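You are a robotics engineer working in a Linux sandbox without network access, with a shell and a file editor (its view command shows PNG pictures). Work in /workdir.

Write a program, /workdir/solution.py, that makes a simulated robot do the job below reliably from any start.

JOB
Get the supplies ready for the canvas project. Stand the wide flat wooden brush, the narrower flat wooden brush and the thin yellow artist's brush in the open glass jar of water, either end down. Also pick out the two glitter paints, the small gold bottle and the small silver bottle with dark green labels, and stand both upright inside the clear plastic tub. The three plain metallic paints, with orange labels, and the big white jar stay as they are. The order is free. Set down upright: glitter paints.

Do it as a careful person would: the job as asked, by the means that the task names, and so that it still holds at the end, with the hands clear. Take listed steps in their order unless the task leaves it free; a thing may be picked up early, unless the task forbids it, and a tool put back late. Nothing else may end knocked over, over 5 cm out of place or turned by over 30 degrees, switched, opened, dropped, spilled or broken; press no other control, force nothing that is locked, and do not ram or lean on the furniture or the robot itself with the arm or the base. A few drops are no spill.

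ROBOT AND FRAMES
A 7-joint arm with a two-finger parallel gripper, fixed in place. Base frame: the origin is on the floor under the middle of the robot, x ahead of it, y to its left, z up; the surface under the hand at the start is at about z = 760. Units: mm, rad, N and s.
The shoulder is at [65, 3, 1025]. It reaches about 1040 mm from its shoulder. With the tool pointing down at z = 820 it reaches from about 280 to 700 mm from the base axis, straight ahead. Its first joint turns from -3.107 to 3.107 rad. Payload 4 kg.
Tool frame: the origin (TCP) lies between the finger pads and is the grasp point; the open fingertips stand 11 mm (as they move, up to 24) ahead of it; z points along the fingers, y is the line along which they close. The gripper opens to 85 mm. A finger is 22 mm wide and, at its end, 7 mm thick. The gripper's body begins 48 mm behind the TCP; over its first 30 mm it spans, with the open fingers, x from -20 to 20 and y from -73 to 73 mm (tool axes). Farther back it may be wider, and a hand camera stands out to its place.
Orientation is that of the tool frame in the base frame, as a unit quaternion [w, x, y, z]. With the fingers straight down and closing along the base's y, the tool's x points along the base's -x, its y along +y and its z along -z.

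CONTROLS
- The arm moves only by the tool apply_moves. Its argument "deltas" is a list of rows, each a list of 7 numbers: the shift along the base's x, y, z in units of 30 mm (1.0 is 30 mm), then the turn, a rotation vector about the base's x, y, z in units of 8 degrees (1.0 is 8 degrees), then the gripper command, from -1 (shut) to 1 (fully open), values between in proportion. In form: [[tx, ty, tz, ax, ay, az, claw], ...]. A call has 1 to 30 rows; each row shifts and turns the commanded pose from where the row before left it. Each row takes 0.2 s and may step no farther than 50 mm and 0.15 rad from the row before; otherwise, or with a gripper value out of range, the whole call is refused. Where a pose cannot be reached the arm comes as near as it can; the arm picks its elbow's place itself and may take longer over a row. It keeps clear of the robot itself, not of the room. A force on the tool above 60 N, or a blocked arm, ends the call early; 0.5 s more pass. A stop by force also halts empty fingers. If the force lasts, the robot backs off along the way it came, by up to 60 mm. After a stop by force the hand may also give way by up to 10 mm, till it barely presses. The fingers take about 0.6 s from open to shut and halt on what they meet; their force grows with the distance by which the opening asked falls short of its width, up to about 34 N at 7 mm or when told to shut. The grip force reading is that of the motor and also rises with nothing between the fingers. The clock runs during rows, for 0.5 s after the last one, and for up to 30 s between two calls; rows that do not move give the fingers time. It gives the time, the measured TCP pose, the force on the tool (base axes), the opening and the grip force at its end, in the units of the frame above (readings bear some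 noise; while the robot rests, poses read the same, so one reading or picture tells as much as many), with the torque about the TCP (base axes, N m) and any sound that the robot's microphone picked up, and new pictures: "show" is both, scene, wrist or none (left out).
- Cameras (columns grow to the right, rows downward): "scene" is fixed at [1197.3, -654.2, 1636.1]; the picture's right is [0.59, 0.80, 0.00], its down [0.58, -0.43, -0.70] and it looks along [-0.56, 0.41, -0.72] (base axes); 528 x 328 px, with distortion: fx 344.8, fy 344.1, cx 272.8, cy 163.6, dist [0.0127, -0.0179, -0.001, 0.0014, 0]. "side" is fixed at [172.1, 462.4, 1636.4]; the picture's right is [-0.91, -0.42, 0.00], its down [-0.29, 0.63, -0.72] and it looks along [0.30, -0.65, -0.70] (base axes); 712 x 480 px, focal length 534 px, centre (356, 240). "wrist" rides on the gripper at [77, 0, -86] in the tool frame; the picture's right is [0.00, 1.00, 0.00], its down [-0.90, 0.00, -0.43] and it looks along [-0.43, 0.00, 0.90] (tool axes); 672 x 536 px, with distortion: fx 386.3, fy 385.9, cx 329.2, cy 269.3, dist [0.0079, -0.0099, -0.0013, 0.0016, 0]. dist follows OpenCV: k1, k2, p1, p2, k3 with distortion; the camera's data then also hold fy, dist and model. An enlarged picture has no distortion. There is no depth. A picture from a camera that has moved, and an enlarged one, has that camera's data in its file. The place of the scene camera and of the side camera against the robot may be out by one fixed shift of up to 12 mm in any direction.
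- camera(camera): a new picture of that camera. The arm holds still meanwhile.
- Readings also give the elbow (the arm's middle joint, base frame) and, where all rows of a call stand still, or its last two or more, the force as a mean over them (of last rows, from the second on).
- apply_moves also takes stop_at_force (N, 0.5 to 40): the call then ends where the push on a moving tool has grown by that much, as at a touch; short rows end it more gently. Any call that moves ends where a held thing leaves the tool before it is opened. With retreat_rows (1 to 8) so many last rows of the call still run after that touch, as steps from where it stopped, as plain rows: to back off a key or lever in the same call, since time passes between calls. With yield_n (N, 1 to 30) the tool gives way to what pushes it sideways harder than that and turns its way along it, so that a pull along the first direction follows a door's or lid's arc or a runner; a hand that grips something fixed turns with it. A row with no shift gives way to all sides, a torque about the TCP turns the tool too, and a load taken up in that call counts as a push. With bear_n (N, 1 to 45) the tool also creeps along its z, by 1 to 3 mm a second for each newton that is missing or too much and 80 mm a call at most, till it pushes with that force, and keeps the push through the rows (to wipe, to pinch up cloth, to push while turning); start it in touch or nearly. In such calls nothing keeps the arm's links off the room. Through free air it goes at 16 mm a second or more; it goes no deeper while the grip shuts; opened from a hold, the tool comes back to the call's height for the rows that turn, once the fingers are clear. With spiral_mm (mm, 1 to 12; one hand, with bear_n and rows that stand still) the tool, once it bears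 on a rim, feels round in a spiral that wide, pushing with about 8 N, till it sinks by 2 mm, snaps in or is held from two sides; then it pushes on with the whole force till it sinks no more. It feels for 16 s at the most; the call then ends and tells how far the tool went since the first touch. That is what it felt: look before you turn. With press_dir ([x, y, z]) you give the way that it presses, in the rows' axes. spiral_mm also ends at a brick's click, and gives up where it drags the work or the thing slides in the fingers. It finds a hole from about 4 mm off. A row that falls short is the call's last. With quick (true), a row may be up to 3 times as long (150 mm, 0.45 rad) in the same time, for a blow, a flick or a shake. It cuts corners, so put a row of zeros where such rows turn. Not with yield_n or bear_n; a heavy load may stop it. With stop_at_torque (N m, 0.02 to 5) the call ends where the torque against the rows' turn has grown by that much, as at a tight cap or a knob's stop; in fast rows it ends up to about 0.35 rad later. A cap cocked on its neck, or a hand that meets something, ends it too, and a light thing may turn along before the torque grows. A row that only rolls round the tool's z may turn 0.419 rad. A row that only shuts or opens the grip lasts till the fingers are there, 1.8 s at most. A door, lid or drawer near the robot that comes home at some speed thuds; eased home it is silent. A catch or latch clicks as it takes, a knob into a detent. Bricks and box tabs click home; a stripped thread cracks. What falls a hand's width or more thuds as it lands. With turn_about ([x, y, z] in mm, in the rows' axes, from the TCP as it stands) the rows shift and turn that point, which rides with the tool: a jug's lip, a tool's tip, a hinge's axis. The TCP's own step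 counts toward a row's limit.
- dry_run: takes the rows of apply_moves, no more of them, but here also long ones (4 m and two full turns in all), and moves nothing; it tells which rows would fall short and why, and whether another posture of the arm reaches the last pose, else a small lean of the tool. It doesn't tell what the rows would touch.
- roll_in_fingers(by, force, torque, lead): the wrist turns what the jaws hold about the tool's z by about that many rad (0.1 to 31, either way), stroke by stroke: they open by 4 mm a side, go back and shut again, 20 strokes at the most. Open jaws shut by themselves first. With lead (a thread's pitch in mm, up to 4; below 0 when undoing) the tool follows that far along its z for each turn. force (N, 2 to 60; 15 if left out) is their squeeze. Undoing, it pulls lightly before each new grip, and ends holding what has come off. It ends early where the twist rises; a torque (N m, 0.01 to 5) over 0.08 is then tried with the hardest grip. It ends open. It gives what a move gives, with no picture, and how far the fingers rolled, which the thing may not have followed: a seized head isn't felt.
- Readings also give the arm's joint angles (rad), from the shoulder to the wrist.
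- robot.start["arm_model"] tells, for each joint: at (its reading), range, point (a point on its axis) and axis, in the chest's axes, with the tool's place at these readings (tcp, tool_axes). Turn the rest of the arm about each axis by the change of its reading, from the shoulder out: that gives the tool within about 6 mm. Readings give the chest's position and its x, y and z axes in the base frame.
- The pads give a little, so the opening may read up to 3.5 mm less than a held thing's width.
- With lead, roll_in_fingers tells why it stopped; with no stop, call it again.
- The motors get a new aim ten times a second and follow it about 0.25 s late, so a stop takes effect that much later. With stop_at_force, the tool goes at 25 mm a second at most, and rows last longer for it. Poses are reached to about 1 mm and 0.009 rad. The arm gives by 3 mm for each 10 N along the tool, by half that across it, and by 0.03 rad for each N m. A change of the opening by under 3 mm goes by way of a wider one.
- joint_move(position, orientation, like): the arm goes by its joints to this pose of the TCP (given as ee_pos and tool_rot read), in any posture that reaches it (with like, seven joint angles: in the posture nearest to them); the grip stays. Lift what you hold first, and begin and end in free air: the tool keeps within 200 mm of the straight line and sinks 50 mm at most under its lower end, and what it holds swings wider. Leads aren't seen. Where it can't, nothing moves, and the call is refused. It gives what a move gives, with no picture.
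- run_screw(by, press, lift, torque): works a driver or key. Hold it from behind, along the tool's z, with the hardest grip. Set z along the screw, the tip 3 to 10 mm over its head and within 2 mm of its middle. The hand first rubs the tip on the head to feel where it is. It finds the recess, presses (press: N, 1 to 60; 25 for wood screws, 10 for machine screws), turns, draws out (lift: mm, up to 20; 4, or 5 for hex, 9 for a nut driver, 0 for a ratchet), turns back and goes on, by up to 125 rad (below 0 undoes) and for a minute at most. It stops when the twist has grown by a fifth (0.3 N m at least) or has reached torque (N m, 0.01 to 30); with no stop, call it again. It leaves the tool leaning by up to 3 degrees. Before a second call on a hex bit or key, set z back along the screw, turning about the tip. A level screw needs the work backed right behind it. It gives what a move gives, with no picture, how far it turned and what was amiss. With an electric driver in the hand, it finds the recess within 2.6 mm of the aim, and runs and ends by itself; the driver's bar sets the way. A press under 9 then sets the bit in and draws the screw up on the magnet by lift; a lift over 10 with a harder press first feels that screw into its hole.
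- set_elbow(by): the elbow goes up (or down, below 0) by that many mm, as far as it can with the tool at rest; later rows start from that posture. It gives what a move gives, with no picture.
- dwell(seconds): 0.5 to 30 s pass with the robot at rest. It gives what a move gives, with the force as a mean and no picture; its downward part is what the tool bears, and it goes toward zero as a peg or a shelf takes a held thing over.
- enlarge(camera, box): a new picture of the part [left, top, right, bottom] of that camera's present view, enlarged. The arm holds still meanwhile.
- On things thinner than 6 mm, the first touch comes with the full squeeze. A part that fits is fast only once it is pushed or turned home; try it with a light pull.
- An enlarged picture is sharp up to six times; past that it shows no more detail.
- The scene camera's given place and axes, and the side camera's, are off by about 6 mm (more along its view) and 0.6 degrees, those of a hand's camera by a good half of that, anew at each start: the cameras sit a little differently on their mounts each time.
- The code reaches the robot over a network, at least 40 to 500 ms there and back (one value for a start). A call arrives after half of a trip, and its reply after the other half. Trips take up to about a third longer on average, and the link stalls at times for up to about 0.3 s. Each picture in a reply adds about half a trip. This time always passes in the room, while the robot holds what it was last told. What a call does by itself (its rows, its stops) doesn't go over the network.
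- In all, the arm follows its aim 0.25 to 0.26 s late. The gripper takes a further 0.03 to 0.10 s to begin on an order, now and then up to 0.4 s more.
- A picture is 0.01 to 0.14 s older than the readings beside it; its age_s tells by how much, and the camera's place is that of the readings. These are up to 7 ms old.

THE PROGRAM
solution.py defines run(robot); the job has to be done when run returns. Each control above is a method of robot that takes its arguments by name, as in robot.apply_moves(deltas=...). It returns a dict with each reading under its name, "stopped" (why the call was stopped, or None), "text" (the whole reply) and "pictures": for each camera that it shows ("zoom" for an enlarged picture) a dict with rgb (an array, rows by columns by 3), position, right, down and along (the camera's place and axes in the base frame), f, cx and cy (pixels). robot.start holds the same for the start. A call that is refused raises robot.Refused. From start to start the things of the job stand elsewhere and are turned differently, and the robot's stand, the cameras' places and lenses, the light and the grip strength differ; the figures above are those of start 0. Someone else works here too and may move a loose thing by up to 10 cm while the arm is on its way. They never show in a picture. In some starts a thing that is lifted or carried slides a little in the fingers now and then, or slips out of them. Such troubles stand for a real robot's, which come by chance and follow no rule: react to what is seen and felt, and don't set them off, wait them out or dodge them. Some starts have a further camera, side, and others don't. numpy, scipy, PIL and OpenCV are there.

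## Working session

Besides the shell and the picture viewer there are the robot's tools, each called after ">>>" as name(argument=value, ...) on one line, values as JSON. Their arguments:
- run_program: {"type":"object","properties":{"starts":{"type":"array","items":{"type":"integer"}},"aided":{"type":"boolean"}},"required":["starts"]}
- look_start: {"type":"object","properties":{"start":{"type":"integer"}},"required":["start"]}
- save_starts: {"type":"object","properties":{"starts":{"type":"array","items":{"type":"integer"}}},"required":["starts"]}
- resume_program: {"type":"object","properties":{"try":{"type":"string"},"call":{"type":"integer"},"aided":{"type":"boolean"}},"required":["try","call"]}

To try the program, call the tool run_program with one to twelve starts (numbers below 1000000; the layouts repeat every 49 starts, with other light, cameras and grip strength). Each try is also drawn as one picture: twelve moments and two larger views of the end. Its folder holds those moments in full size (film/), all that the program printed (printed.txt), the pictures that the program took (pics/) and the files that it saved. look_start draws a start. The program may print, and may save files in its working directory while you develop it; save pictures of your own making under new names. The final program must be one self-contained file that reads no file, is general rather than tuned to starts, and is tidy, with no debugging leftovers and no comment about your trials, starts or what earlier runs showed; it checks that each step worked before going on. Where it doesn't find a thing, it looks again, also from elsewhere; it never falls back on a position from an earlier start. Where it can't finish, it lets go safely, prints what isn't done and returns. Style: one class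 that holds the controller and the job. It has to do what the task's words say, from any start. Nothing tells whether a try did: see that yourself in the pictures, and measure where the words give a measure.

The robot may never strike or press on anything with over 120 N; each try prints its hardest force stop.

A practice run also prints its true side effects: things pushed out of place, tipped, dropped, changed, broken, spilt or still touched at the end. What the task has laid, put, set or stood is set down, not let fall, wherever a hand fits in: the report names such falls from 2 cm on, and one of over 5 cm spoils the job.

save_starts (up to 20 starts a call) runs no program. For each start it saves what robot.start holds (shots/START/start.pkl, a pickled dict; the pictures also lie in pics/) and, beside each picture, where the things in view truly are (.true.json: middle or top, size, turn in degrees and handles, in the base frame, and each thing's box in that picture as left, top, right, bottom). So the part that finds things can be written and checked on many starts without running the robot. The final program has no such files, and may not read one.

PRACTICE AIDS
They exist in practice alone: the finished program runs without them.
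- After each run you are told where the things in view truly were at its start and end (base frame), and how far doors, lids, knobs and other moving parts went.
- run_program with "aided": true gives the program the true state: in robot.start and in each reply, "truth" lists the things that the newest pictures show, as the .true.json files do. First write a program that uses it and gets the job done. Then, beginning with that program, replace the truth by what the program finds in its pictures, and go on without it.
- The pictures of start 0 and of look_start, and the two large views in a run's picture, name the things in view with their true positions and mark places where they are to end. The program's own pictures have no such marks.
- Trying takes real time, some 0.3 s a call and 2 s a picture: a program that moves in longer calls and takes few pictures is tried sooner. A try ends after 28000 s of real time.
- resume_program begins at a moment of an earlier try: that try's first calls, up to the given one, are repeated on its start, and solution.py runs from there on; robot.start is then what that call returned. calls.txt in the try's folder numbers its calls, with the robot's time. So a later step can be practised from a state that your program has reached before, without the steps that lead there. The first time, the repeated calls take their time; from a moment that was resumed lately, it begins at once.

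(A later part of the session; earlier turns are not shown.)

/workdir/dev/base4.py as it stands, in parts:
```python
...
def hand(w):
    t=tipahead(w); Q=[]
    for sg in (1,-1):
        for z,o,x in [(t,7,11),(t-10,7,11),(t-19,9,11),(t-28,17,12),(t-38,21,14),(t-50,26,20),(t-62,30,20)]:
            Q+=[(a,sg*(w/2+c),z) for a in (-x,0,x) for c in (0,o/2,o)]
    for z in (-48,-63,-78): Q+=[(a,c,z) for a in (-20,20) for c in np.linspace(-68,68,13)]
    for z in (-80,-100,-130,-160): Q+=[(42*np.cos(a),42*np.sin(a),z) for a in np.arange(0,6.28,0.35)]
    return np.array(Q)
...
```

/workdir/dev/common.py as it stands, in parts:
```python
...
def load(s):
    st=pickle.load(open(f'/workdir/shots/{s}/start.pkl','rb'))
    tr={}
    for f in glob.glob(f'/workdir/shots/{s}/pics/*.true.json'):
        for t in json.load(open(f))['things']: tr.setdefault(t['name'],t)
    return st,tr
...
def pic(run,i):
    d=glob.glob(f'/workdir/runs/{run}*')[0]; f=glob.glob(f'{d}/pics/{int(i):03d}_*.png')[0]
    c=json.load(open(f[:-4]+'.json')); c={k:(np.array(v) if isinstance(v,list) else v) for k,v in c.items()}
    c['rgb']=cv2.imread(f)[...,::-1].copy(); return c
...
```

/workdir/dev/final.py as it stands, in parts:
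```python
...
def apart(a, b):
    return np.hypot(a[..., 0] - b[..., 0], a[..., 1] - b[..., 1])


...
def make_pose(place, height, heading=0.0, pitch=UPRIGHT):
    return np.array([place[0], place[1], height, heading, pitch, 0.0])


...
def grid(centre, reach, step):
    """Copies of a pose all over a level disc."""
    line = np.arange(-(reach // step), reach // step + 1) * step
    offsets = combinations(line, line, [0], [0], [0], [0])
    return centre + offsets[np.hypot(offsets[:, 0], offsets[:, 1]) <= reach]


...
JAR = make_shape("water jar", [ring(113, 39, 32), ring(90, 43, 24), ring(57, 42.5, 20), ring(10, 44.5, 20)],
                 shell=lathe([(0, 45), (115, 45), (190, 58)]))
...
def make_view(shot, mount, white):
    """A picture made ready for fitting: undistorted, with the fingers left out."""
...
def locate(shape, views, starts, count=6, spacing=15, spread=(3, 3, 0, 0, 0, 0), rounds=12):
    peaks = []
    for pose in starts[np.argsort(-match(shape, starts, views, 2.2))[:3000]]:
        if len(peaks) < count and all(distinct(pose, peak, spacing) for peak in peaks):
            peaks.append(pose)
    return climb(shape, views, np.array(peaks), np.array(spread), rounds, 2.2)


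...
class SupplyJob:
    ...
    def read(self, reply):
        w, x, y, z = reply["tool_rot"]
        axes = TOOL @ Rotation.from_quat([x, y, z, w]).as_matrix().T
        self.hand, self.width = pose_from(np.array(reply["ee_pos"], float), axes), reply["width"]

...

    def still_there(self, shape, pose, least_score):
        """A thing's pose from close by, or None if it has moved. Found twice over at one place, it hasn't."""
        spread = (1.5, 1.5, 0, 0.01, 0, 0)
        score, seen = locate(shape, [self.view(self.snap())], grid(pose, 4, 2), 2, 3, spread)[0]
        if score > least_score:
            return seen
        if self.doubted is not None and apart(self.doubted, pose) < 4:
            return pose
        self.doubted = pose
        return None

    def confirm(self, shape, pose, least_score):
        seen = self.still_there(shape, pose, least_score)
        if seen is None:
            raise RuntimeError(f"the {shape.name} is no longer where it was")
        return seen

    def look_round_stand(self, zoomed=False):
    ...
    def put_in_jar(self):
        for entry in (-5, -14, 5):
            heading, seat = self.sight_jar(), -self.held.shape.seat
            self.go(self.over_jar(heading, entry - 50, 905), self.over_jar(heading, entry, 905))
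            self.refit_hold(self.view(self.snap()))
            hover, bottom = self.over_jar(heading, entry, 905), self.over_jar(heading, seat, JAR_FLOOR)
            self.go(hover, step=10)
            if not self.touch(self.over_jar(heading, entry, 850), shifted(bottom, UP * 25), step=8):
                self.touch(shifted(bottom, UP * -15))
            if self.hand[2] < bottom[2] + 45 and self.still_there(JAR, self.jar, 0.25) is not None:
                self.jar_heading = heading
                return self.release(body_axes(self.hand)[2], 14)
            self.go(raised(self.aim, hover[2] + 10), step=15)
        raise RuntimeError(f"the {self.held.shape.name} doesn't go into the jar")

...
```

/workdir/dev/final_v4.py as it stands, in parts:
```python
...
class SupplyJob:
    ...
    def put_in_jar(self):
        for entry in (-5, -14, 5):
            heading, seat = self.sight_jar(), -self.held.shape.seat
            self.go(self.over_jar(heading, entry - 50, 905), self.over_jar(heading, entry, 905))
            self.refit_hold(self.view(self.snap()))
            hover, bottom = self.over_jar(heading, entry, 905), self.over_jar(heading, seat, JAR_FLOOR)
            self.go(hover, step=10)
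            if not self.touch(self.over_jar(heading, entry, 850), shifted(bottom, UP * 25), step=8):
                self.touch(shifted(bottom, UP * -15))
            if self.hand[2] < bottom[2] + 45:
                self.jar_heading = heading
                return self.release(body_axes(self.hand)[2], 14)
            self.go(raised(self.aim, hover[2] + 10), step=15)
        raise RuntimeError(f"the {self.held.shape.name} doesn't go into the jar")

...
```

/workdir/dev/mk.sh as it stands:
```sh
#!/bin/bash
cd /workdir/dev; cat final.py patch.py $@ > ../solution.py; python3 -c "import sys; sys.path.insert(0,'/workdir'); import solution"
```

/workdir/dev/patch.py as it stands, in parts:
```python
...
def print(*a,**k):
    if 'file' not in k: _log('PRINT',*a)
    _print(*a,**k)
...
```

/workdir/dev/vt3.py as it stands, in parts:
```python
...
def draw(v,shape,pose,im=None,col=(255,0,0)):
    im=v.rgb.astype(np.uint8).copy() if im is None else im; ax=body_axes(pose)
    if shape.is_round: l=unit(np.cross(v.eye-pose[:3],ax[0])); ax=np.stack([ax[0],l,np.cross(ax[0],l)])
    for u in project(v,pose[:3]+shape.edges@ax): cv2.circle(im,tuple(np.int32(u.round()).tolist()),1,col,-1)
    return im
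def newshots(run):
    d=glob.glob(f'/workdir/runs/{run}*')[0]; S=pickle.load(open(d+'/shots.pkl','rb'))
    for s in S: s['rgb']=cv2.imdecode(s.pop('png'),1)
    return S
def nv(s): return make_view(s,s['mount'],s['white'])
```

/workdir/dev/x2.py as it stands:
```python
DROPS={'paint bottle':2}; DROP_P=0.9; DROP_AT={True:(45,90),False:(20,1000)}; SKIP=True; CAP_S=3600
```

```bash
cd /workdir; for s in 1046 1049 1050 1055 1057 1058; do echo == $s; grep -B1 "^STILL\|^FAKE" runs/023_start$s/log.txt | grep -v "^--\|^   mv\|^SEARCH\|^STAND" | sed 's/\[  *0 -90  *0\]//g; s/  */ /g' | awk '/locate/{l=$0; sub(/.*\] \[/,"[",l); next} /^FAKE/{print; next} {print $0, l}' | cut -c1-110; done; cat dev/vt3.py | head -40
```

```text
== 1046
FAKE brush [-33. 62. 0.]
STILL wide brush 13 [ 686.4 -133. 803.1] [170 23 -19] True [2.02, 2.02]
FAKE jar [93. 11. 0.]
STILL water jar 16 [474.1 -41.2 760. ] False [0.09, 0.09]
STILL water jar 20 [378.2 -50.8 760. ] False [0.1, 0.04]
STILL water jar 23 [379.1 -50.7 760. ] True [0.1, 0.05]
STILL narrow brush 30 [678.1 -96.3 805.9] [174 25 -13] True [1.93, 1.92]
FAKE jar [ 18. -58. 0.]
STILL water jar 36 [376.4 -52.6 760. ] True [0.03, 0.03]
FAKE brush [-16. 94. 0.]
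STILL yellow brush 41 [658. 29.3 801.4] [180 27 0] False [0.02, -0.05]
STILL yellow brush 44 [674.3 -64. 802. ] [181 27 0] True [2.02, 2.02]
STILL water jar 47 [379.5 -50.6 760. ] False [0.14, 0.09]
STILL water jar 50 [379.5 -50.4 760. ] True [0.15, 0.07]
FAKE bottle [-15. 37. 0.]
STILL bottle cap 59 [850.2 79.8 872. ] False [0.15, -0.02]
STILL bottle cap 66 [865.1 42.1 872. ] True [1.0, 1.0]
STILL bottle cap 74 [889.6 11.3 872. ] True [1.0, 0.96]
== 1049
FAKE brush [-36. 1. 0.]
STILL wide brush 11 [ 650. -183.4 802.5] [170 23 -19] False [0.99, 0.99]
STILL wide brush 14 [ 686.7 -183.9 802.3] [170 23 -18] True [1.94, 1.94]
FAKE jar [56. 8. 0.]
STILL water jar 20 [ 280.5 -440.6 760. ] False [0.02, 0.02]
STILL water jar 23 [ 280.8 -441. 760. ] True [0.03, 0.01]
STILL narrow brush 30 [ 682.9 -151.3 806.6] [174 26 -12] True [1.8, 1.8]
STILL water jar 33 [ 280.9 -440.9 760. ] True [0.02, 0.02]
STILL yellow brush 38 [ 673.1 -115. 801.2] [180 26 0] True [1.86, 1.86]
STILL water jar 41 [ 281. -440.8 760. ] True [0.2, 0.16]
FAKE bottle [-13. 25. 0.]
STILL bottle cap 50 [852.2 16.4 872. ] False [0.12, 0.03]
STILL bottle cap 57 [865.3 -8.8 872. ] True [1.12, 1.12]
STILL bottle cap 65 [889.6 -39.8 872. ] True [1.07, 1.07]
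== 1050
FAKE brush [-15. 71. 0.]
STILL wide brush 13 [ 686.8 -131.9 803.8] [170 23 -19] True [1.88, 1.88]
FAKE jar [ 47. -35. 0.]
STILL water jar 19 [ 294.7 -372.5 760. ] False [0.04, 0.04]
STILL water jar 22 [ 291.9 -372. 760. ] True [0.05, 0.02]
STILL narrow brush 29 [683.6 -98. 806. ] [174 25 -8] True [1.82, 1.82]
STILL water jar 32 [ 292. -372.1 760. ] True [0.02, 0.02]
STILL yellow brush 37 [673.1 -62.3 801.4] [179 26 0] True [1.98, 1.98]
FAKE jar [-16. 62. 0.]
STILL water jar 40 [ 278.9 -310.3 760. ] False [0.04, 0.03]
STILL water jar 44 [ 294.3 -372.8 760. ] False [0.19, 0.16]
STILL water jar 47 [ 291.4 -372.2 760. ] True [0.16, 0.12]
FAKE bottle [-3. 28. 0.]
STILL bottle cap 56 [862.9 71.1 872. ] False [0.26, 0.2]
STILL bottle cap 63 [865.6 43.1 872. ] True [0.97, 0.82]
STILL bottle cap 71 [890.1 12.2 872. ] True [0.96, 0.96]
== 1055
STILL wide brush 11 [ 427.7 -541.9 802.8] [125 23 -19] True [1.96, 1.96]
STILL water jar 14 [ 11.2 -492.7 760. ] False [0.05, 0.04]
STILL water jar 17 [ 11.5 -492.8 760. ] True [0.05, 0.04]
FAKE brush [-39. 45. 0.]
STILL narrow brush 22 [ 417.2 -461.9 806.2] [129 26 -10] False [0.69, 0.5]
STILL narrow brush 27 [ 449.9 -515.3 806.3] [126 26 -15] True [2.03, 2.02]
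STILL water jar 30 [ 11.5 -492.6 760. ] False [0.05, 0.02]
STILL water jar 33 [ 11.1 -492.7 760. ] True [0.05, 0.05]
STILL yellow brush 38 [ 468.8 -484.2 802.2] [135 27 0] True [2.04, 2.04]
STILL water jar 41 [ 11.3 -492.6 760. ] True [0.17, 0.17]
FAKE bottle [-17. 26. 0.]
STILL bottle cap 50 [ 661.5 -518.3 872. ] False [0.32, 0.31]
STILL bottle cap 57 [ 678.1 -544.5 872. ] True [1.0, 0.93]
STILL bottle cap 65 [ 673.4 -583.7 872. ] True [1.06, 0.45]
== 1057
STILL wide brush 11 [685.6 -31.3 803.3] [170 23 -18] True [1.97, 1.97]
STILL water jar 14 [ 261.8 -398.2 760. ] False [0.0, 0.0]
STILL water jar 17 [ 259.7 -397.9 760. ] True [0.02, 0.0]
STILL narrow brush 24 [684.7 2.6 807.7] [174 27 -14] True [1.79, 1.79]
FAKE jar [42. 35. 0.]
STILL water jar 27 [ 301.7 -363.7 760. ] False [0.02, 0.02]
STILL water jar 31 [ 258.6 -397.7 760. ] False [0.03, 0.02]
STILL water jar 34 [ 259.5 -397.5 760. ] True [0.03, -0.0]
STILL yellow brush 39 [673.9 38.3 801.7] [180 26 0] True [2.06, 2.06]
FAKE jar [31. -6. 0.]
STILL water jar 45 [ 260.6 -397.6 760. ] True [0.17, 0.13]
FAKE bottle [-6. 49. 0.]
STILL bottle cap 54 [858.1 192.8 872. ] False [0.32, 0.32]
STILL bottle cap 61 [864.6 144.1 872. ] True [1.02, 0.92]
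STILL bottle cap 69 [889.1 113. 872. ] True [0.94, 0.94]
== 1058
STILL wide brush 11 [685.9 -81. 802.3] [170 23 -19] True [1.95, 1.94]
STILL water jar 14 [ 308.5 -164.6 760. ] False [0.06, 0.04]
STILL water jar 17 [ 308.6 -164.8 760. ] True [0.07, 0.05]
FAKE brush [-20. 5. 0.]
STILL narrow brush 26 [676.6 -49.6 803.7] [173 25 -15] True [1.89, 1.89]
STILL water jar 29 [ 309.1 -164.9 760. ] True [0.07, 0.02]
FAKE brush [-10. 69. 0.]
STILL yellow brush 34 [663.9 57.6 802.6] [180 27 0] False [0.07, 0.07]
STILL yellow brush 37 [674. -11.7 802.4] [180 27 0] True [2.04, 2.04]
STILL water jar 40 [ 309.1 -164.8 760. ] False [0.19, 0.19]
STILL water jar 43 [ 309.2 -165.2 760. ] True [0.16, 0.16]
FAKE bottle [-43. 18. 0.]
STILL bottle cap 52 [822. 112.5 872. ] False [0.24, 0.11]
STILL bottle cap 59 [865. 94.2 872. ] True [1.13, 1.13]
STILL bottle cap 67 [889.4 63.3 872. ] True [1.05, 1.05]
from common import *
import final; from final import *
import time,sys
CAL=pickle.load(open('/workdir/dev/cal.pkl','rb')); RUNS=sorted(CAL); _c={}
def toshot(s): return dict(s['pic'],hand=pose_from(s['p'],TOOL@s['R'].T),width=s['w'])
def V(run,tag,k=0):
    if run not in _c:
        _c.clear(); S=shots(run); x=CAL[run]; A=np.array([[0,-1,0],[-np.cos(.4433),0,np.sin(.4433)],[-np.sin(.4433),0,-np.cos(.4433)]])
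        _c[run]=(S,cloth_white(shot(S,'br0')['pic']['rgb']),np.r_[x[:3]@A,x[3:]@A])
    S,w,m=_c[run]; L=[s for s in S if s['tag']==tag]
    if not L: return None
    v=make_view(toshot(L[k]),m,w); v.T=L[k]['T']; return v
def tr(v,n): return np.array(v.T[n]['centre'])
def draw(v,shape,pose,im=None,col=(255,0,0)):
    im=v.rgb.astype(np.uint8).copy() if im is None else im; ax=body_axes(pose)
    if shape.is_round: l=unit(np.cross(v.eye-pose[:3],ax[0])); ax=np.stack([ax[0],l,np.cross(ax[0],l)])
    for u in project(v,pose[:3]+shape.edges@ax): cv2.circle(im,tuple(np.int32(u.round()).tolist()),1,col,-1)
    return im
def newshots(run):
    d=glob.glob(f'/workdir/runs/{run}*')[0]; S=pickle.load(open(d+'/shots.pkl','rb'))
    for s in S: s['rgb']=cv2.imdecode(s.pop('png'),1)
    return S
def nv(s): return make_view(s,s['mount'],s['white'])
```

```bash
cd /workdir/dev; cat > t_x.py <<'E'
from vt3 import *
ims=[]
S=newshots('023_start1046')
for i,j in ((22,(379.1,-50.7)),(23,(379.1,-50.7)),(16,(474,-41)),(46,(379.5,-50.6)),(47,(379.5,-50.6)),(36,(376.4,-52.6))):
    v=nv(S[i]); print(i,v.eye.round(),S[i]['hand'].round(2)); ims.append(cv2.resize(draw(v,JAR,make_pose(j,760)),None,fx=.7,fy=.7))
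cv2.imwrite('a.png',np.vstack([np.hstack(ims[:3]),np.hstack(ims[3:])])[...,::-1])
E
python3 t_x.py
```

```text
22 [ 378.  -24. 1149.] [ 3.8300e+02 -7.6600e+01  1.0492e+03 -1.4300e+00 -1.2200e+00 -1.0000e-02]
23 [ 375.   -9. 1010.] [ 3.804e+02 -6.180e+01  9.100e+02 -1.430e+00 -1.220e+00 -1.000e-02]
16 [ 470.    0. 1006.] [475.6  -52.3  906.6   -1.45  -1.22   0.  ]
46 [ 378.  -13. 1139.] [ 3.8250e+02 -6.5300e+01  1.0393e+03 -1.4300e+00 -1.2200e+00 -1.0000e-02]
47 [375.   6. 998.] [ 3.794e+02 -4.620e+01  8.987e+02 -1.430e+00 -1.220e+00 -1.000e-02]
36 [368.  18. 996.] [ 3.752e+02 -5.040e+01  9.070e+02 -1.470e+00 -1.390e+00  3.000e-02]
```

View /workdir/dev/a.png

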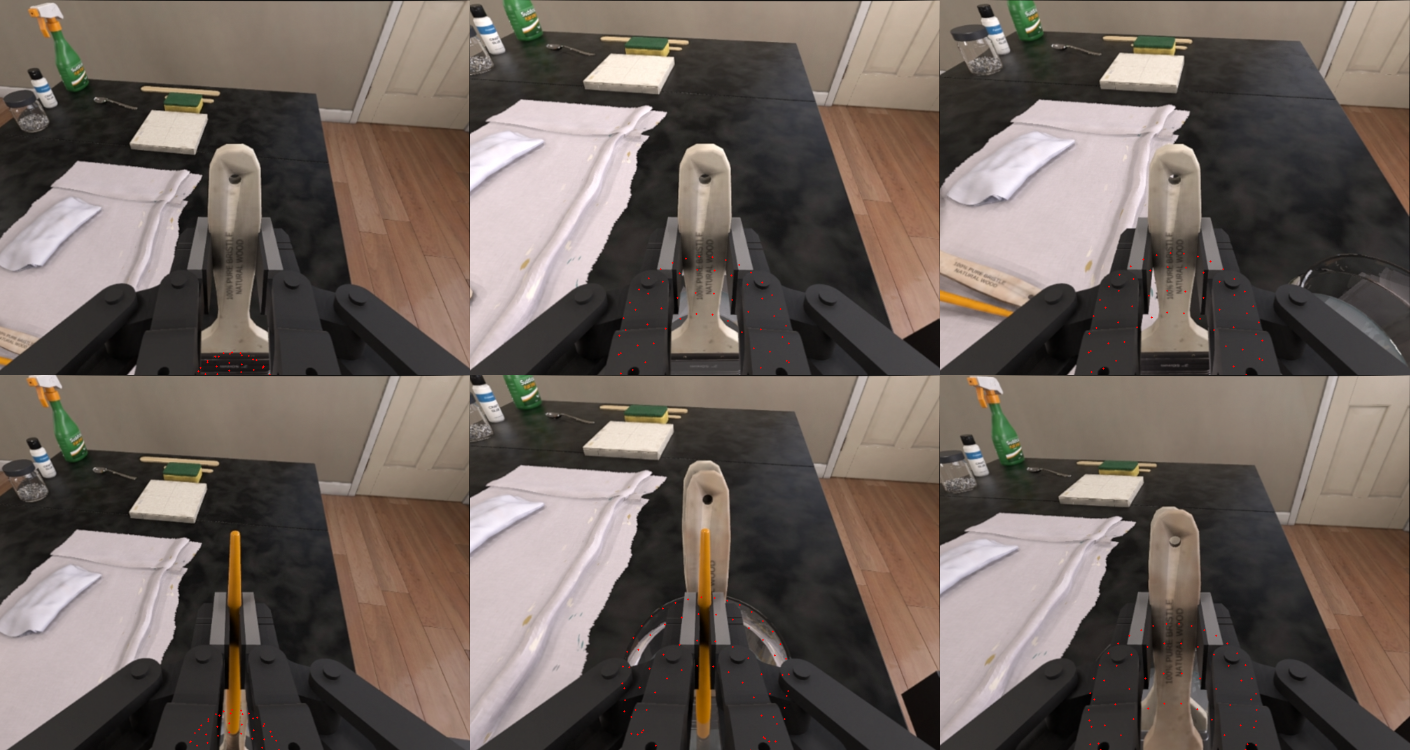

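```bash
cd /workdir/dev; ls ../shots | tr '\n' ' '; cat > t_x.py <<'E'
from vt3 import *
import json
ims=[]
for d in sorted(glob.glob('/workdir/shots/*'),key=lambda s:int(s.split('/')[-1])):
    st=pickle.load(open(d+'/start.pkl','rb')); pic=st['pictures']['scene']
    T=[t for f in glob.glob(d+'/pics/*scene*.true.json') for t in (lambda j: j if isinstance(j,list) else j.get('things',j))(json.load(open(f)))]
    jar=[t for t in T if 'rinsing' in t['name']]
    if not jar: print(d,'jar not in view'); continue
    c=jar[0].get('centre') or jar[0].get('middle'); p=make_pose(c,760)
    v=make_view(dict(pic,hand=np.array([418,23,1099,0,0,0.]),width=85),np.zeros(6),np.full(3,200,np.float32))
    r=locate(JAR,[v],grid(p,130,4))
    print(d.split('/')[-1],pic['rgb'].shape[:2],np.round(pic['position']),[(round(float(s),2),int(apart(q,p))) for s,q in r[:4]])
E
python3 t_x.py
```

```text
0 1 10 11 12 13 14 15 16 17 18 19 2 20 21 22 23 24 25 26 27 28 29 3 4 5 6 7 8 9 0 (328, 528) [1197. -654. 1636.] [(0.44, 32), (0.41, 89), (0.36, 110), (0.3, 115)]
1 (328, 528) [ 392. -831. 1789.] [(0.68, 16), (0.57, 26), (0.44, 38), (0.38, 16)]
2 (328, 528) [1116. -527. 1700.] [(0.41, 12), (0.4, 61), (0.38, 4), (0.38, 81)]
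3 (328, 528) [ 126. -574. 1669.] [(0.81, 10), (0.41, 27), (0.37, 42), (0.34, 73)]
4 (328, 528) [ 240. -531. 1790.] [(0.78, 3), (0.47, 19), (0.39, 14), (0.34, 37)]
5 (328, 528) [ 265.  427. 1672.] [(0.58, 7), (0.46, 60), (0.33, 38), (0.31, 103)]
6 (328, 528) [ 931. -899. 1631.] [(0.51, 16), (0.47, 23), (0.38, 88), (0.35, 112)]
7 (328, 528) [1026.  257. 1818.] [(0.47, 19), (0.39, 87), (0.36, 110), (0.35, 65)]
8 (328, 528) [ 838. -660. 1805.] [(0.56, 15), (0.41, 29), (0.36, 18), (0.34, 46)]
9 (328, 528) [ 715. -658. 1764.] [(0.68, 12), (0.48, 27), (0.36, 23), (0.28, 68)]
10 (328, 528) [ -89. -780. 1519.] [(0.68, 6), (0.47, 25), (0.46, 43), (0.38, 75)]
11 (328, 528) [ 763.  783. 1518.] [(0.49, 9), (0.38, 55), (0.33, 86), (0.28, 117)]
12 (328, 528) [ 696.  610. 1484.] [(0.44, 11), (0.39, 101), (0.39, 101), (0.38, 70)]
13 (328, 528) [ 239.  400. 1682.] [(0.54, 7), (0.38, 60), (0.32, 41), (0.27, 82)]
14 (328, 528) [ 795.  739. 1585.] [(0.53, 13), (0.44, 58), (0.29, 89), (0.28, 28)]
15 (328, 528) [ 343. -822. 1526.] [(0.61, 13), (0.39, 49), (0.35, 90), (0.3, 29)]
16 (328, 528) [ 169.  604. 1745.] [(0.62, 17), (0.44, 61), (0.38, 102), (0.3, 43)]
17 (328, 528) [ 346. -684. 1686.] [(0.68, 11), (0.41, 40), (0.38, 29), (0.33, 81)]
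18 (328, 528) [ 948. -613. 1844.] [(0.55, 12), (0.52, 39), (0.42, 55), (0.4, 76)]
19 (328, 528) [-132. -930. 1712.] [(0.64, 14), (0.49, 56), (0.43, 35), (0.34, 101)]
20 (328, 528) [  96. -853. 2099.] [(0.71, 31), (0.47, 49), (0.41, 119), (0.39, 63)]
21 (328, 528) [ 904.  587. 1572.] [(0.49, 34), (0.49, 34), (0.3, 116), (0.28, 35)]
22 (328, 528) [ 258. -798. 1569.] [(0.68, 12), (0.39, 59), (0.37, 98), (0.36, 115)]
23 (328, 528) [ 542.  483. 1798.] [(0.52, 22), (0.45, 36), (0.35, 54), (0.33, 79)]
24 (328, 528) [ 732. -985. 1485.] [(0.57, 2), (0.37, 4), (0.28, 106), (0.27, 79)]
25 (328, 528) [ 694. -843. 1790.] [(0.69, 2), (0.44, 21), (0.34, 14), (0.33, 37)]
26 (328, 528) [ 450.  284. 1571.] [(0.59, 3), (0.4, 61), (0.32, 117), (0.29, 35)]
27 (328, 528) [ 794. -938. 2060.] [(0.71, 14), (0.52, 31), (0.38, 25), (0.38, 46)]
28 (328, 528) [  61. -848. 1588.] [(0.64, 10), (0.64, 10), (0.41, 9), (0.37, 23)]
29 (328, 528) [ 749.  787. 1588.] [(0.47, 18), (0.4, 59), (0.35, 84), (0.31, 120)]
```

```bash
cd /workdir/dev; python3 - <<'E'
s=open('final.py').read()
def rep(b,a):
    global s
    assert s.count(a)==1,(s.count(a),a)
    s=s.replace(a,b)
rep('''    def confirm(self, shape, pose, least_score):
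        """See from close by that a thing hasn't moved, unless it was found at this very place twice over."""
''','''    def still_there(self, shape, pose, least_score):
        """A thing's pose from close by, or None if it has moved. Found twice over at one place, it hasn't."""
''')
rep('''        self.doubted = pose
        raise RuntimeError(f"the {shape.name} is no longer where it was")
''','''        self.doubted = pose
        return None

    def confirm(self, shape, pose, least_score):
        seen = self.still_there(shape, pose, least_score)
        if seen is None:
            raise RuntimeError(f"the {shape.name} is no longer where it was")
        return seen
''')
rep('''            if self.hand[2] < bottom[2] + 45:
''','''            if self.hand[2] < bottom[2] + 45 and self.still_there(JAR, self.jar, 0.25) is not None:
''')
open('final.py','w').write(s)
E
cp final.py final_v5.py
echo "DROPS={'paint bottle':2}; DROP_P=0.9; DROP_AT={True:(75,130),False:(20,1000)}; SKIP=True; CAP_S=3600" > x2.py; bash mk.sh x2.py
```

```text
(no output)
```

>>> run_program(starts=[1046,1048,1052,1053,1055,1058,1031,1032], aided=true)

```text
start 1046: the program ran to its end; ended at 1439 s after 677 calls; force stops 0; side effects: none; picture: runs/024_start1046/film.png
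truly, at the start (base frame, mm): wide chip brush middle [686.0, -132.0, 803.0], turned -10.0 degrees; rinsing jar middle [378.0, -50.0, 817.0], turned 42.0 degrees; round display stand middle [904.0, -66.0, 794.0], turned -90.0 degrees; narrow chip brush middle [682.0, -88.0, 806.0], turned -6.0 degrees; yellow artist brush middle [675.0, -64.0, 802.0], turned 0.0 degrees; gold glitter paint bottle middle [865.0, 43.0, 867.0], turned -93.0 degrees; clear mixing tub middle [843.0, -67.0, 854.0], turned -90.0 degrees; silver glitter paint bottle middle [889.0, 12.0, 867.0], turned -76.0 degrees; small white canvas middle [600.0, -575.0, 768.0], turned -90.0 degrees; white rag middle [718.0, -251.0, 770.0]
truly, at the end (base frame, mm): wide chip brush middle [684.0, -133.0, 802.0], turned -10.0 degrees; rinsing jar middle [378.0, -50.0, 817.0], turned 42.0 degrees; round display stand middle [904.0, -66.0, 794.0], turned -90.0 degrees; narrow chip brush middle [682.0, -88.0, 806.0], turned -6.0 degrees; yellow artist brush middle [674.0, -64.0, 802.0], turned 0.0 degrees; gold glitter paint bottle middle [860.0, -76.0, 871.0], turned -41.0 degrees; clear mixing tub middle [829.0, -62.0, 854.0], turned -81.0 degrees; silver glitter paint bottle middle [806.0, -51.0, 871.0], turned 84.0 degrees; silver glitter paint flip lid middle [806.0, -51.0, 923.0], turned to -0.0 degrees (shut 0.0, open 150.0); black bottle cap middle [806.0, -51.0, 912.0], turned 84.0 degrees; gold glitter paint flip lid middle [860.0, -77.0, 923.0], turned to -0.0 degrees (shut 0.0, open 150.0); black bottle cap middle [860.0, -76.0, 912.0], turned -41.0 degrees; brown jar lid middle [961.0, -40.0, 945.0], turned -89.0 degrees; gold paint flip lid middle [911.0, -122.0, 919.0], turned to -0.0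 degrees (shut 0.0, open 150.0); black bottle cap middle [911.0, -122.0, 908.0], turned -98.0 degrees; base paint jar middle [961.0, -40.0, 885.0], turned -89.0 degrees
truly, parts that move: pearl paint flip lid turns from 0 (shut) to 150 (open) degrees: -0 at the start, -0 to -0 on the way, -0 at the end; gold paint flip lid turns from 0 (shut) to 150 (open) degrees: -0 at the start, -0 to -0 on the way, -0 at the end; silver paint flip lid turns from 0 (shut) to 150 (open) degrees: -0 at the start, -0 to -0 on the way, -0 at the end; silver glitter paint flip lid turns from 0 (shut) to 150 (open) degrees: -0 at the start, -0 to 0.1 on the way, -0 at the end; gold glitter paint flip lid turns from 0 (shut) to 150 (open) degrees: -0 at the start, -0 to -0 on the way, -0 at the end
Setback: the paint bottle slipped out of the fingers
Setback: the paint bottle slipped out of the fingers
Setback: the fingers missed the paint bottle
Setback: the fingers missed the paint bottle
Setback: a glitter paint can't be seen
Done.

start 1048: the program ran to its end; ended at 374 s after 224 calls; force stops 0; side effects: none; picture: runs/024_start1048/film.png
truly, at the start (base frame, mm): wide chip brush middle [686.0, -132.0, 803.0], turned -10.0 degrees; rinsing jar middle [353.0, -309.0, 817.0], turned -18.0 degrees; round display stand middle [904.0, -66.0, 794.0], turned -90.0 degrees; narrow chip brush middle [682.0, -88.0, 806.0], turned -6.0 degrees; yellow artist brush middle [675.0, -64.0, 802.0], turned 0.0 degrees; gold glitter paint bottle middle [865.0, 43.0, 867.0], turned -93.0 degrees; clear mixing tub middle [843.0, -67.0, 854.0], turned -90.0 degrees; silver glitter paint bottle middle [889.0, 12.0, 867.0], turned -76.0 degrees; drop cloth middle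 [643.0, -91.0, 763.0]
truly, at the end (base frame, mm): wide chip brush middle [686.0, -132.0, 803.0], turned -10.0 degrees; rinsing jar middle [353.0, -309.0, 817.0], turned -18.0 degrees; round display stand middle [904.0, -66.0, 794.0], turned -90.0 degrees; narrow chip brush middle [682.0, -88.0, 806.0], turned -6.0 degrees; yellow artist brush middle [675.0, -64.0, 802.0], turned 0.0 degrees; gold glitter paint bottle middle [865.0, -70.0, 871.0], turned -48.0 degrees; clear mixing tub middle [843.0, -67.0, 854.0], turned -90.0 degrees; silver glitter paint bottle middle [822.0, -65.0, 871.0], turned -66.0 degrees; silver glitter paint flip lid middle [822.0, -65.0, 923.0], turned to -0.0 degrees (shut 0.0, open 150.0); black bottle cap middle [822.0, -65.0, 912.0], turned -66.0 degrees; gold glitter paint flip lid middle [865.0, -70.0, 923.0], turned to -0.0 degrees (shut 0.0, open 150.0); black bottle cap middle [865.0, -70.0, 912.0], turned -48.0 degrees; brown jar lid middle [961.0, -40.0, 945.0], turned -89.0 degrees; gold paint flip lid middle [911.0, -122.0, 919.0], turned to -0.0 degrees (shut 0.0, open 150.0); black bottle cap middle [911.0, -122.0, 908.0], turned -98.0 degrees; base paint jar middle [961.0, -40.0, 885.0], turned -89.0 degrees
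truly, parts that move: pearl paint flip lid turns from 0 (shut) to 150 (open) degrees: -0 at the start, -0 to -0 on the way, -0 at the end; gold paint flip lid turns from 0 (shut) to 150 (open) degrees: -0 at the start, -0 to -0 on the way, -0 at the end; silver paint flip lid turns from 0 (shut) to 150 (open) degrees: -0 at the start, -0 to -0 on the way, -0 at the end; silver glitter paint flip lid turns from 0 (shut) to 150 (open) degrees: -0 at the start, -0 to 0.1 on the way, -0 at the end; gold glitter paint flip lid turns from 0 (shut) to 150 (open) degrees: -0 at the start, -0 to -0 on the way, -0 at the end
Setback: the paint bottle slipped out of the fingers
Setback: the paint bottle slipped out of the fingers
While getting clear: the hand can't rise clear
Done.

start 1052: the program ran to its end; ended at 355 s after 190 calls; force stops 0; side effects: none; picture: runs/024_start1052/film.png
truly, at the start (base frame, mm): wide chip brush middle [686.0, -132.0, 803.0], turned -10.0 degrees; rinsing jar middle [385.0, -392.0, 817.0], turned 45.0 degrees; round display stand middle [904.0, -66.0, 794.0], turned -90.0 degrees; narrow chip brush middle [682.0, -88.0, 806.0], turned -6.0 degrees; yellow artist brush middle [675.0, -64.0, 802.0], turned 0.0 degrees; gold glitter paint bottle middle [865.0, 43.0, 867.0], turned -93.0 degrees; clear mixing tub middle [843.0, -67.0, 854.0], turned -90.0 degrees; silver glitter paint bottle middle [889.0, 12.0, 867.0], turned -76.0 degrees
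truly, at the end (base frame, mm): wide chip brush middle [686.0, -132.0, 803.0], turned -10.0 degrees; rinsing jar middle [385.0, -392.0, 817.0], turned 45.0 degrees; round display stand middle [904.0, -66.0, 794.0], turned -90.0 degrees; narrow chip brush middle [682.0, -88.0, 806.0], turned -6.0 degrees; yellow artist brush middle [675.0, -64.0, 802.0], turned 0.0 degrees; gold glitter paint bottle middle [865.0, -68.0, 871.0], turned -60.0 degrees; clear mixing tub middle [843.0, -67.0, 854.0], turned -90.0 degrees; silver glitter paint bottle middle [821.0, -66.0, 871.0], turned -55.0 degrees; silver glitter paint flip lid middle [821.0, -66.0, 923.0], turned to -0.0 degrees (shut 0.0, open 150.0); black bottle cap middle [821.0, -66.0, 912.0], turned -55.0 degrees; gold glitter paint flip lid middle [864.0, -68.0, 923.0], turned to -0.0 degrees (shut 0.0, open 150.0); black bottle cap middle [865.0, -68.0, 912.0], turned -60.0 degrees; brown jar lid middle [961.0, -40.0, 945.0], turned -89.0 degrees; gold paint flip lid middle [911.0, -122.0, 919.0], turned to -0.0 degrees (shut 0.0, open 150.0); black bottle cap middle [911.0, -122.0, 908.0], turned -98.0 degrees; base paint jar middle [961.0, -40.0, 885.0], turned -89.0 degrees
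truly, parts that move: pearl paint flip lid turns from 0 (shut) to 150 (open) degrees: -0 at the start, -0 to -0 on the way, -0 at the end; gold paint flip lid turns from 0 (shut) to 150 (open) degrees: -0 at the start, -0 to -0 on the way, -0 at the end; silver paint flip lid turns from 0 (shut) to 150 (open) degrees: -0 at the start, -0 to -0 on the way, -0 at the end; silver glitter paint flip lid turns from 0 (shut) to 150 (open) degrees: -0 at the start, -0 to -0 on the way, -0 at the end; gold glitter paint flip lid turns from 0 (shut) to 150 (open) degrees: -0 at the start, -0 to -0 on the way, -0 at the end
Setback: the paint bottle slipped out of the fingers
Done.

start 1053: the program ran to its end; ended at 412 s after 224 calls; force stops 0; side effects: none; picture: runs/024_start1053/film.png
truly, at the start (base frame, mm): wide chip brush middle [686.0, -132.0, 803.0], turned -10.0 degrees; rinsing jar middle [337.0, -383.0, 817.0], turned -15.0 degrees; round display stand middle [904.0, -66.0, 794.0], turned -90.0 degrees; narrow chip brush middle [682.0, -88.0, 806.0], turned -6.0 degrees; yellow artist brush middle [675.0, -64.0, 802.0], turned 0.0 degrees; gold glitter paint bottle middle [865.0, 43.0, 867.0], turned -93.0 degrees; clear mixing tub middle [843.0, -67.0, 854.0], turned -90.0 degrees; silver glitter paint bottle middle [889.0, 12.0, 867.0], turned -76.0 degrees
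truly, at the end (base frame, mm): wide chip brush middle [686.0, -132.0, 803.0], turned -10.0 degrees; rinsing jar middle [337.0, -383.0, 817.0], turned -15.0 degrees; round display stand middle [904.0, -66.0, 794.0], turned -90.0 degrees; narrow chip brush middle [682.0, -88.0, 806.0], turned -6.0 degrees; yellow artist brush middle [675.0, -64.0, 802.0], turned 0.0 degrees; gold glitter paint bottle middle [867.0, -69.0, 871.0], turned -53.0 degrees; clear mixing tub middle [843.0, -67.0, 854.0], turned -90.0 degrees; silver glitter paint bottle middle [822.0, -65.0, 871.0], turned -57.0 degrees; silver glitter paint flip lid middle [822.0, -65.0, 923.0], turned to -0.0 degrees (shut 0.0, open 150.0); black bottle cap middle [822.0, -65.0, 912.0], turned -57.0 degrees; gold glitter paint flip lid middle [867.0, -69.0, 923.0], turned to -0.0 degrees (shut 0.0, open 150.0); black bottle cap middle [867.0, -69.0, 912.0], turned -53.0 degrees; brown jar lid middle [961.0, -40.0, 945.0], turned -89.0 degrees; gold paint flip lid middle [911.0, -122.0, 919.0], turned to -0.0 degrees (shut 0.0, open 150.0); black bottle cap middle [911.0, -122.0, 908.0], turned -98.0 degrees; base paint jar middle [961.0, -40.0, 885.0], turned -89.0 degrees
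truly, parts that move: pearl paint flip lid turns from 0 (shut) to 150 (open) degrees: -0 at the start, -0 to -0 on the way, -0 at the end; gold paint flip lid turns from 0 (shut) to 150 (open) degrees: -0 at the start, -0 to -0 on the way, -0 at the end; silver paint flip lid turns from 0 (shut) to 150 (open) degrees: -0 at the start, -0 to -0 on the way, -0 at the end; silver glitter paint flip lid turns from 0 (shut) to 150 (open) degrees: -0 at the start, -0 to -0 on the way, -0 at the end; gold glitter paint flip lid turns from 0 (shut) to 150 (open) degrees: -0 at the start, -0 to -0 on the way, -0 at the end
Setback: the paint bottle slipped out of the fingers
Setback: the paint bottle slipped out of the fingers
Done.

start 1055: the program ran to its end; ended at 911 s after 406 calls; force stops 0; side effects: none; picture: runs/024_start1055/film.png
truly, at the start (base frame, mm): wide chip brush middle [427.0, -543.0, 803.0], turned -55.0 degrees; rinsing jar middle [11.0, -493.0, 817.0], turned 178.0 degrees; round display stand middle [628.0, -650.0, 794.0], turned -135.0 degrees; narrow chip brush middle [455.0, -509.0, 806.0], turned -51.0 degrees; yellow artist brush middle [467.0, -487.0, 802.0], turned -45.0 degrees; gold glitter paint bottle middle [678.0, -546.0, 867.0], turned -138.0 degrees; clear mixing tub middle [585.0, -608.0, 854.0], turned -135.0 degrees; silver glitter paint bottle middle [673.0, -585.0, 867.0], turned -121.0 degrees
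truly, at the end (base frame, mm): wide chip brush middle [427.0, -543.0, 803.0], turned -55.0 degrees; rinsing jar middle [11.0, -493.0, 817.0], turned 178.0 degrees; round display stand middle [628.0, -650.0, 794.0], turned -135.0 degrees; narrow chip brush middle [455.0, -509.0, 806.0], turned -51.0 degrees; yellow artist brush middle [467.0, -487.0, 802.0], turned -45.0 degrees; gold glitter paint bottle middle [578.0, -589.0, 871.0], turned 28.0 degrees; clear mixing tub middle [585.0, -608.0, 854.0], turned -135.0 degrees; silver glitter paint bottle middle [601.0, -624.0, 871.0], turned -96.0 degrees; gold glitter paint flip lid middle [578.0, -590.0, 923.0], turned to -0.0 degrees (shut 0.0, open 150.0); black bottle cap middle [578.0, -589.0, 912.0], turned 28.0 degrees; silver glitter paint flip lid middle [601.0, -624.0, 923.0], turned to -0.0 degrees (shut 0.0, open 150.0); black bottle cap middle [601.0, -624.0, 912.0], turned -96.0 degrees; brown jar lid middle [687.0, -672.0, 945.0], turned -134.0 degrees; gold paint flip lid middle [593.0, -695.0, 919.0], turned to -0.0 degrees (shut 0.0, open 150.0); black bottle cap middle [593.0, -695.0, 908.0], turned -143.0 degrees; base paint jar middle [687.0, -672.0, 885.0], turned -134.0 degrees
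truly, parts that move: pearl paint flip lid turns from 0 (shut) to 150 (open) degrees: -0 at the start, -0 to -0 on the way, -0 at the end; gold paint flip lid turns from 0 (shut) to 150 (open) degrees: -0 at the start, -0 to -0 on the way, -0 at the end; silver paint flip lid turns from 0 (shut) to 150 (open) degrees: -0 at the start, -0 to -0 on the way, -0 at the end; silver glitter paint flip lid turns from 0 (shut) to 150 (open) degrees: -0 at the start, -0 to -0 on the way, -0 at the end; gold glitter paint flip lid turns from 0 (shut) to 150 (open) degrees: -0 at the start, -0 to -0 on the way, -0 at the end
Setback: the paint bottle slipped out of the fingers
Setback: the paint bottle slipped out of the fingers
Setback: the paint bottle slipped out of the fingers
While getting clear: the hand can't rise clear
Done.

start 1058: the program ran to its end; ended at 393 s after 224 calls; force stops 0; side effects: none; picture: runs/024_start1058/film.png
truly, at the start (base frame, mm): wide chip brush middle [686.0, -82.0, 803.0], turned -10.0 degrees; rinsing jar middle [308.0, -166.0, 817.0], turned 87.0 degrees; round display stand middle [904.0, -16.0, 794.0], turned -90.0 degrees; narrow chip brush middle [682.0, -38.0, 806.0], turned -6.0 degrees; yellow artist brush middle [675.0, -14.0, 802.0], turned 0.0 degrees; gold glitter paint bottle middle [865.0, 93.0, 867.0], turned -93.0 degrees; clear mixing tub middle [843.0, -17.0, 854.0], turned -90.0 degrees; silver glitter paint bottle middle [889.0, 62.0, 867.0], turned -76.0 degrees
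truly, at the end (base frame, mm): wide chip brush middle [686.0, -82.0, 803.0], turned -10.0 degrees; rinsing jar middle [308.0, -166.0, 817.0], turned 87.0 degrees; round display stand middle [904.0, -16.0, 794.0], turned -90.0 degrees; narrow chip brush middle [682.0, -38.0, 806.0], turned -6.0 degrees; yellow artist brush middle [675.0, -14.0, 802.0], turned 0.0 degrees; gold glitter paint bottle middle [867.0, -16.0, 871.0], turned -48.0 degrees; clear mixing tub middle [843.0, -17.0, 854.0], turned -90.0 degrees; silver glitter paint bottle middle [822.0, -16.0, 871.0], turned -46.0 degrees; silver glitter paint flip lid middle [822.0, -16.0, 923.0], turned to -0.0 degrees (shut 0.0, open 150.0); black bottle cap middle [822.0, -16.0, 912.0], turned -46.0 degrees; gold glitter paint flip lid middle [866.0, -16.0, 923.0], turned to -0.0 degrees (shut 0.0, open 150.0); black bottle cap middle [867.0, -16.0, 912.0], turned -48.0 degrees; brown jar lid middle [961.0, 10.0, 945.0], turned -89.0 degrees; gold paint flip lid middle [911.0, -72.0, 919.0], turned to -0.0 degrees (shut 0.0, open 150.0); black bottle cap middle [911.0, -72.0, 908.0], turned -98.0 degrees; base paint jar middle [961.0, 10.0, 885.0], turned -89.0 degrees
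truly, parts that move: pearl paint flip lid turns from 0 (shut) to 150 (open) degrees: -0 at the start, -0 to -0 on the way, -0 at the end; gold paint flip lid turns from 0 (shut) to 150 (open) degrees: -0 at the start, -0 to -0 on the way, -0 at the end; silver paint flip lid turns from 0 (shut) to 150 (open) degrees: -0 at the start, -0 to -0 on the way, -0 at the end; silver glitter paint flip lid turns from 0 (shut) to 150 (open) degrees: -0 at the start, -0 to -0 on the way, -0 at the end; gold glitter paint flip lid turns from 0 (shut) to 150 (open) degrees: -0 at the start, -0 to 0.3 on the way, -0 at the end
Setback: the paint bottle slipped out of the fingers
Setback: the paint bottle slipped out of the fingers
Done.

start 1031: the program ran to its end; ended at 869 s after 425 calls; force stops 0; side effects: none; picture: runs/024_start1031/film.png
truly, at the start (base frame, mm): wide chip brush middle [686.0, -32.0, 803.0], turned -10.0 degrees; rinsing jar middle [310.0, -271.0, 817.0], turned -60.0 degrees; round display stand middle [904.0, 34.0, 794.0], turned -90.0 degrees; narrow chip brush middle [682.0, 12.0, 806.0], turned -6.0 degrees; yellow artist brush middle [675.0, 36.0, 802.0], turned 0.0 degrees; gold glitter paint bottle middle [1003.0, -35.0, 867.0], turned 67.0 degrees; clear mixing tub middle [843.0, 33.0, 854.0], turned -90.0 degrees; silver glitter paint bottle middle [851.0, 147.0, 867.0], turned -51.0 degrees; drop cloth middle [643.0, 9.0, 763.0]; zip bag middle [723.0, 132.0, 789.0]
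truly, at the end (base frame, mm): wide chip brush middle [668.0, -48.0, 778.0], turned -22.0 degrees; rinsing jar middle [310.0, -271.0, 817.0], turned -60.0 degrees; round display stand middle [904.0, 34.0, 794.0], turned -90.0 degrees; narrow chip brush middle [670.0, 11.0, 803.0], turned -6.0 degrees; yellow artist brush middle [670.0, 36.0, 801.0], turned 1.0 degrees; gold glitter paint bottle middle [864.0, 30.0, 871.0], turned 46.0 degrees; clear mixing tub middle [840.0, 29.0, 854.0], turned -88.0 degrees; silver glitter paint bottle middle [823.0, 30.0, 871.0], turned 86.0 degrees; silver glitter paint flip lid middle [823.0, 30.0, 923.0], turned to -0.0 degrees (shut 0.0, open 150.0); black bottle cap middle [823.0, 30.0, 912.0], turned 86.0 degrees; gold glitter paint flip lid middle [864.0, 30.0, 923.0], turned to -0.0 degrees (shut 0.0, open 150.0); black bottle cap middle [864.0, 30.0, 912.0], turned 46.0 degrees; brown jar lid middle [961.0, 60.0, 945.0], turned -89.0 degrees; gold paint flip lid middle [911.0, -23.0, 919.0], turned to -0.0 degrees (shut 0.0, open 150.0); black bottle cap middle [911.0, -23.0, 908.0], turned -97.0 degrees; pearl paint flip lid middle [885.0, -68.0, 919.0], turned to -0.0 degrees (shut 0.0, open 150.0)
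truly, parts that move: pearl paint flip lid turns from 0 (shut) to 150 (open) degrees: -0 at the start, -0 to -0 on the way, -0 at the end; gold paint flip lid turns from 0 (shut) to 150 (open) degrees: -0 at the start, -0 to -0 on the way, -0 at the end; silver paint flip lid turns from 0 (shut) to 150 (open) degrees: -0 at the start, -0 to -0 on the way, -0 at the end; silver glitter paint flip lid turns from 0 (shut) to 150 (open) degrees: -0 at the start, -0 to -0 on the way, -0 at the end; gold glitter paint flip lid turns from 0 (shut) to 150 (open) degrees: -0 at the start, -0 to -0 on the way, -0 at the end
Setback: the paint bottle slipped out of the fingers
Setback: the paint bottle slipped out of the fingers
Done.

start 1032: the program ran to its end; ended at 485 s after 226 calls; force stops 0; side effects: none; picture: runs/024_start1032/film.png
truly, at the start (base frame, mm): wide chip brush middle [686.0, -82.0, 803.0], turned -10.0 degrees; rinsing jar middle [325.0, -55.0, 817.0], turned 80.0 degrees; round display stand middle [904.0, -16.0, 794.0], turned -90.0 degrees; narrow chip brush middle [682.0, -38.0, 806.0], turned -6.0 degrees; yellow artist brush middle [675.0, -14.0, 802.0], turned 0.0 degrees; gold glitter paint bottle middle [974.0, 97.0, 867.0], turned 97.0 degrees; clear mixing tub middle [843.0, -17.0, 854.0], turned -90.0 degrees; silver glitter paint bottle middle [849.0, 91.0, 867.0], turned -47.0 degrees
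truly, at the end (base frame, mm): wide chip brush middle [686.0, -82.0, 803.0], turned -10.0 degrees; rinsing jar middle [325.0, -55.0, 817.0], turned 80.0 degrees; round display stand middle [904.0, -16.0, 794.0], turned -90.0 degrees; narrow chip brush middle [682.0, -38.0, 806.0], turned -6.0 degrees; yellow artist brush middle [675.0, -14.0, 802.0], turned 0.0 degrees; gold glitter paint bottle middle [821.0, -18.0, 871.0], turned 126.0 degrees; clear mixing tub middle [843.0, -17.0, 854.0], turned -90.0 degrees; silver glitter paint bottle middle [866.0, -19.0, 871.0], turned -42.0 degrees; gold glitter paint flip lid middle [821.0, -17.0, 923.0], turned to -0.0 degrees (shut 0.0, open 150.0); black bottle cap middle [821.0, -18.0, 912.0], turned 126.0 degrees; silver glitter paint flip lid middle [866.0, -19.0, 923.0], turned to -0.0 degrees (shut 0.0, open 150.0); black bottle cap middle [866.0, -19.0, 912.0], turned -42.0 degrees; brown jar lid middle [961.0, 10.0, 945.0], turned -89.0 degrees; gold paint flip lid middle [911.0, -72.0, 919.0], turned to -0.0 degrees (shut 0.0, open 150.0); black bottle cap middle [911.0, -72.0, 908.0], turned -98.0 degrees; base paint jar middle [961.0, 10.0, 885.0], turned -89.0 degrees
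truly, parts that move: pearl paint flip lid turns from 0 (shut) to 150 (open) degrees: -0 at the start, -0 to -0 on the way, -0 at the end; gold paint flip lid turns from 0 (shut) to 150 (open) degrees: -0 at the start, -0 to -0 on the way, -0 at the end; silver paint flip lid turns from 0 (shut) to 150 (open) degrees: -0 at the start, -0 to -0 on the way, -0 at the end; silver glitter paint flip lid turns from 0 (shut) to 150 (open) degrees: -0 at the start, -0 to -0 on the way, -0 at the end; gold glitter paint flip lid turns from 0 (shut) to 150 (open) degrees: -0 at the start, -0 to -0 on the way, -0 at the end
Setback: the paint bottle slipped out of the fingers
Setback: the paint bottle slipped out of the fingers
While getting clear: the hand can't rise clear
Done.
```

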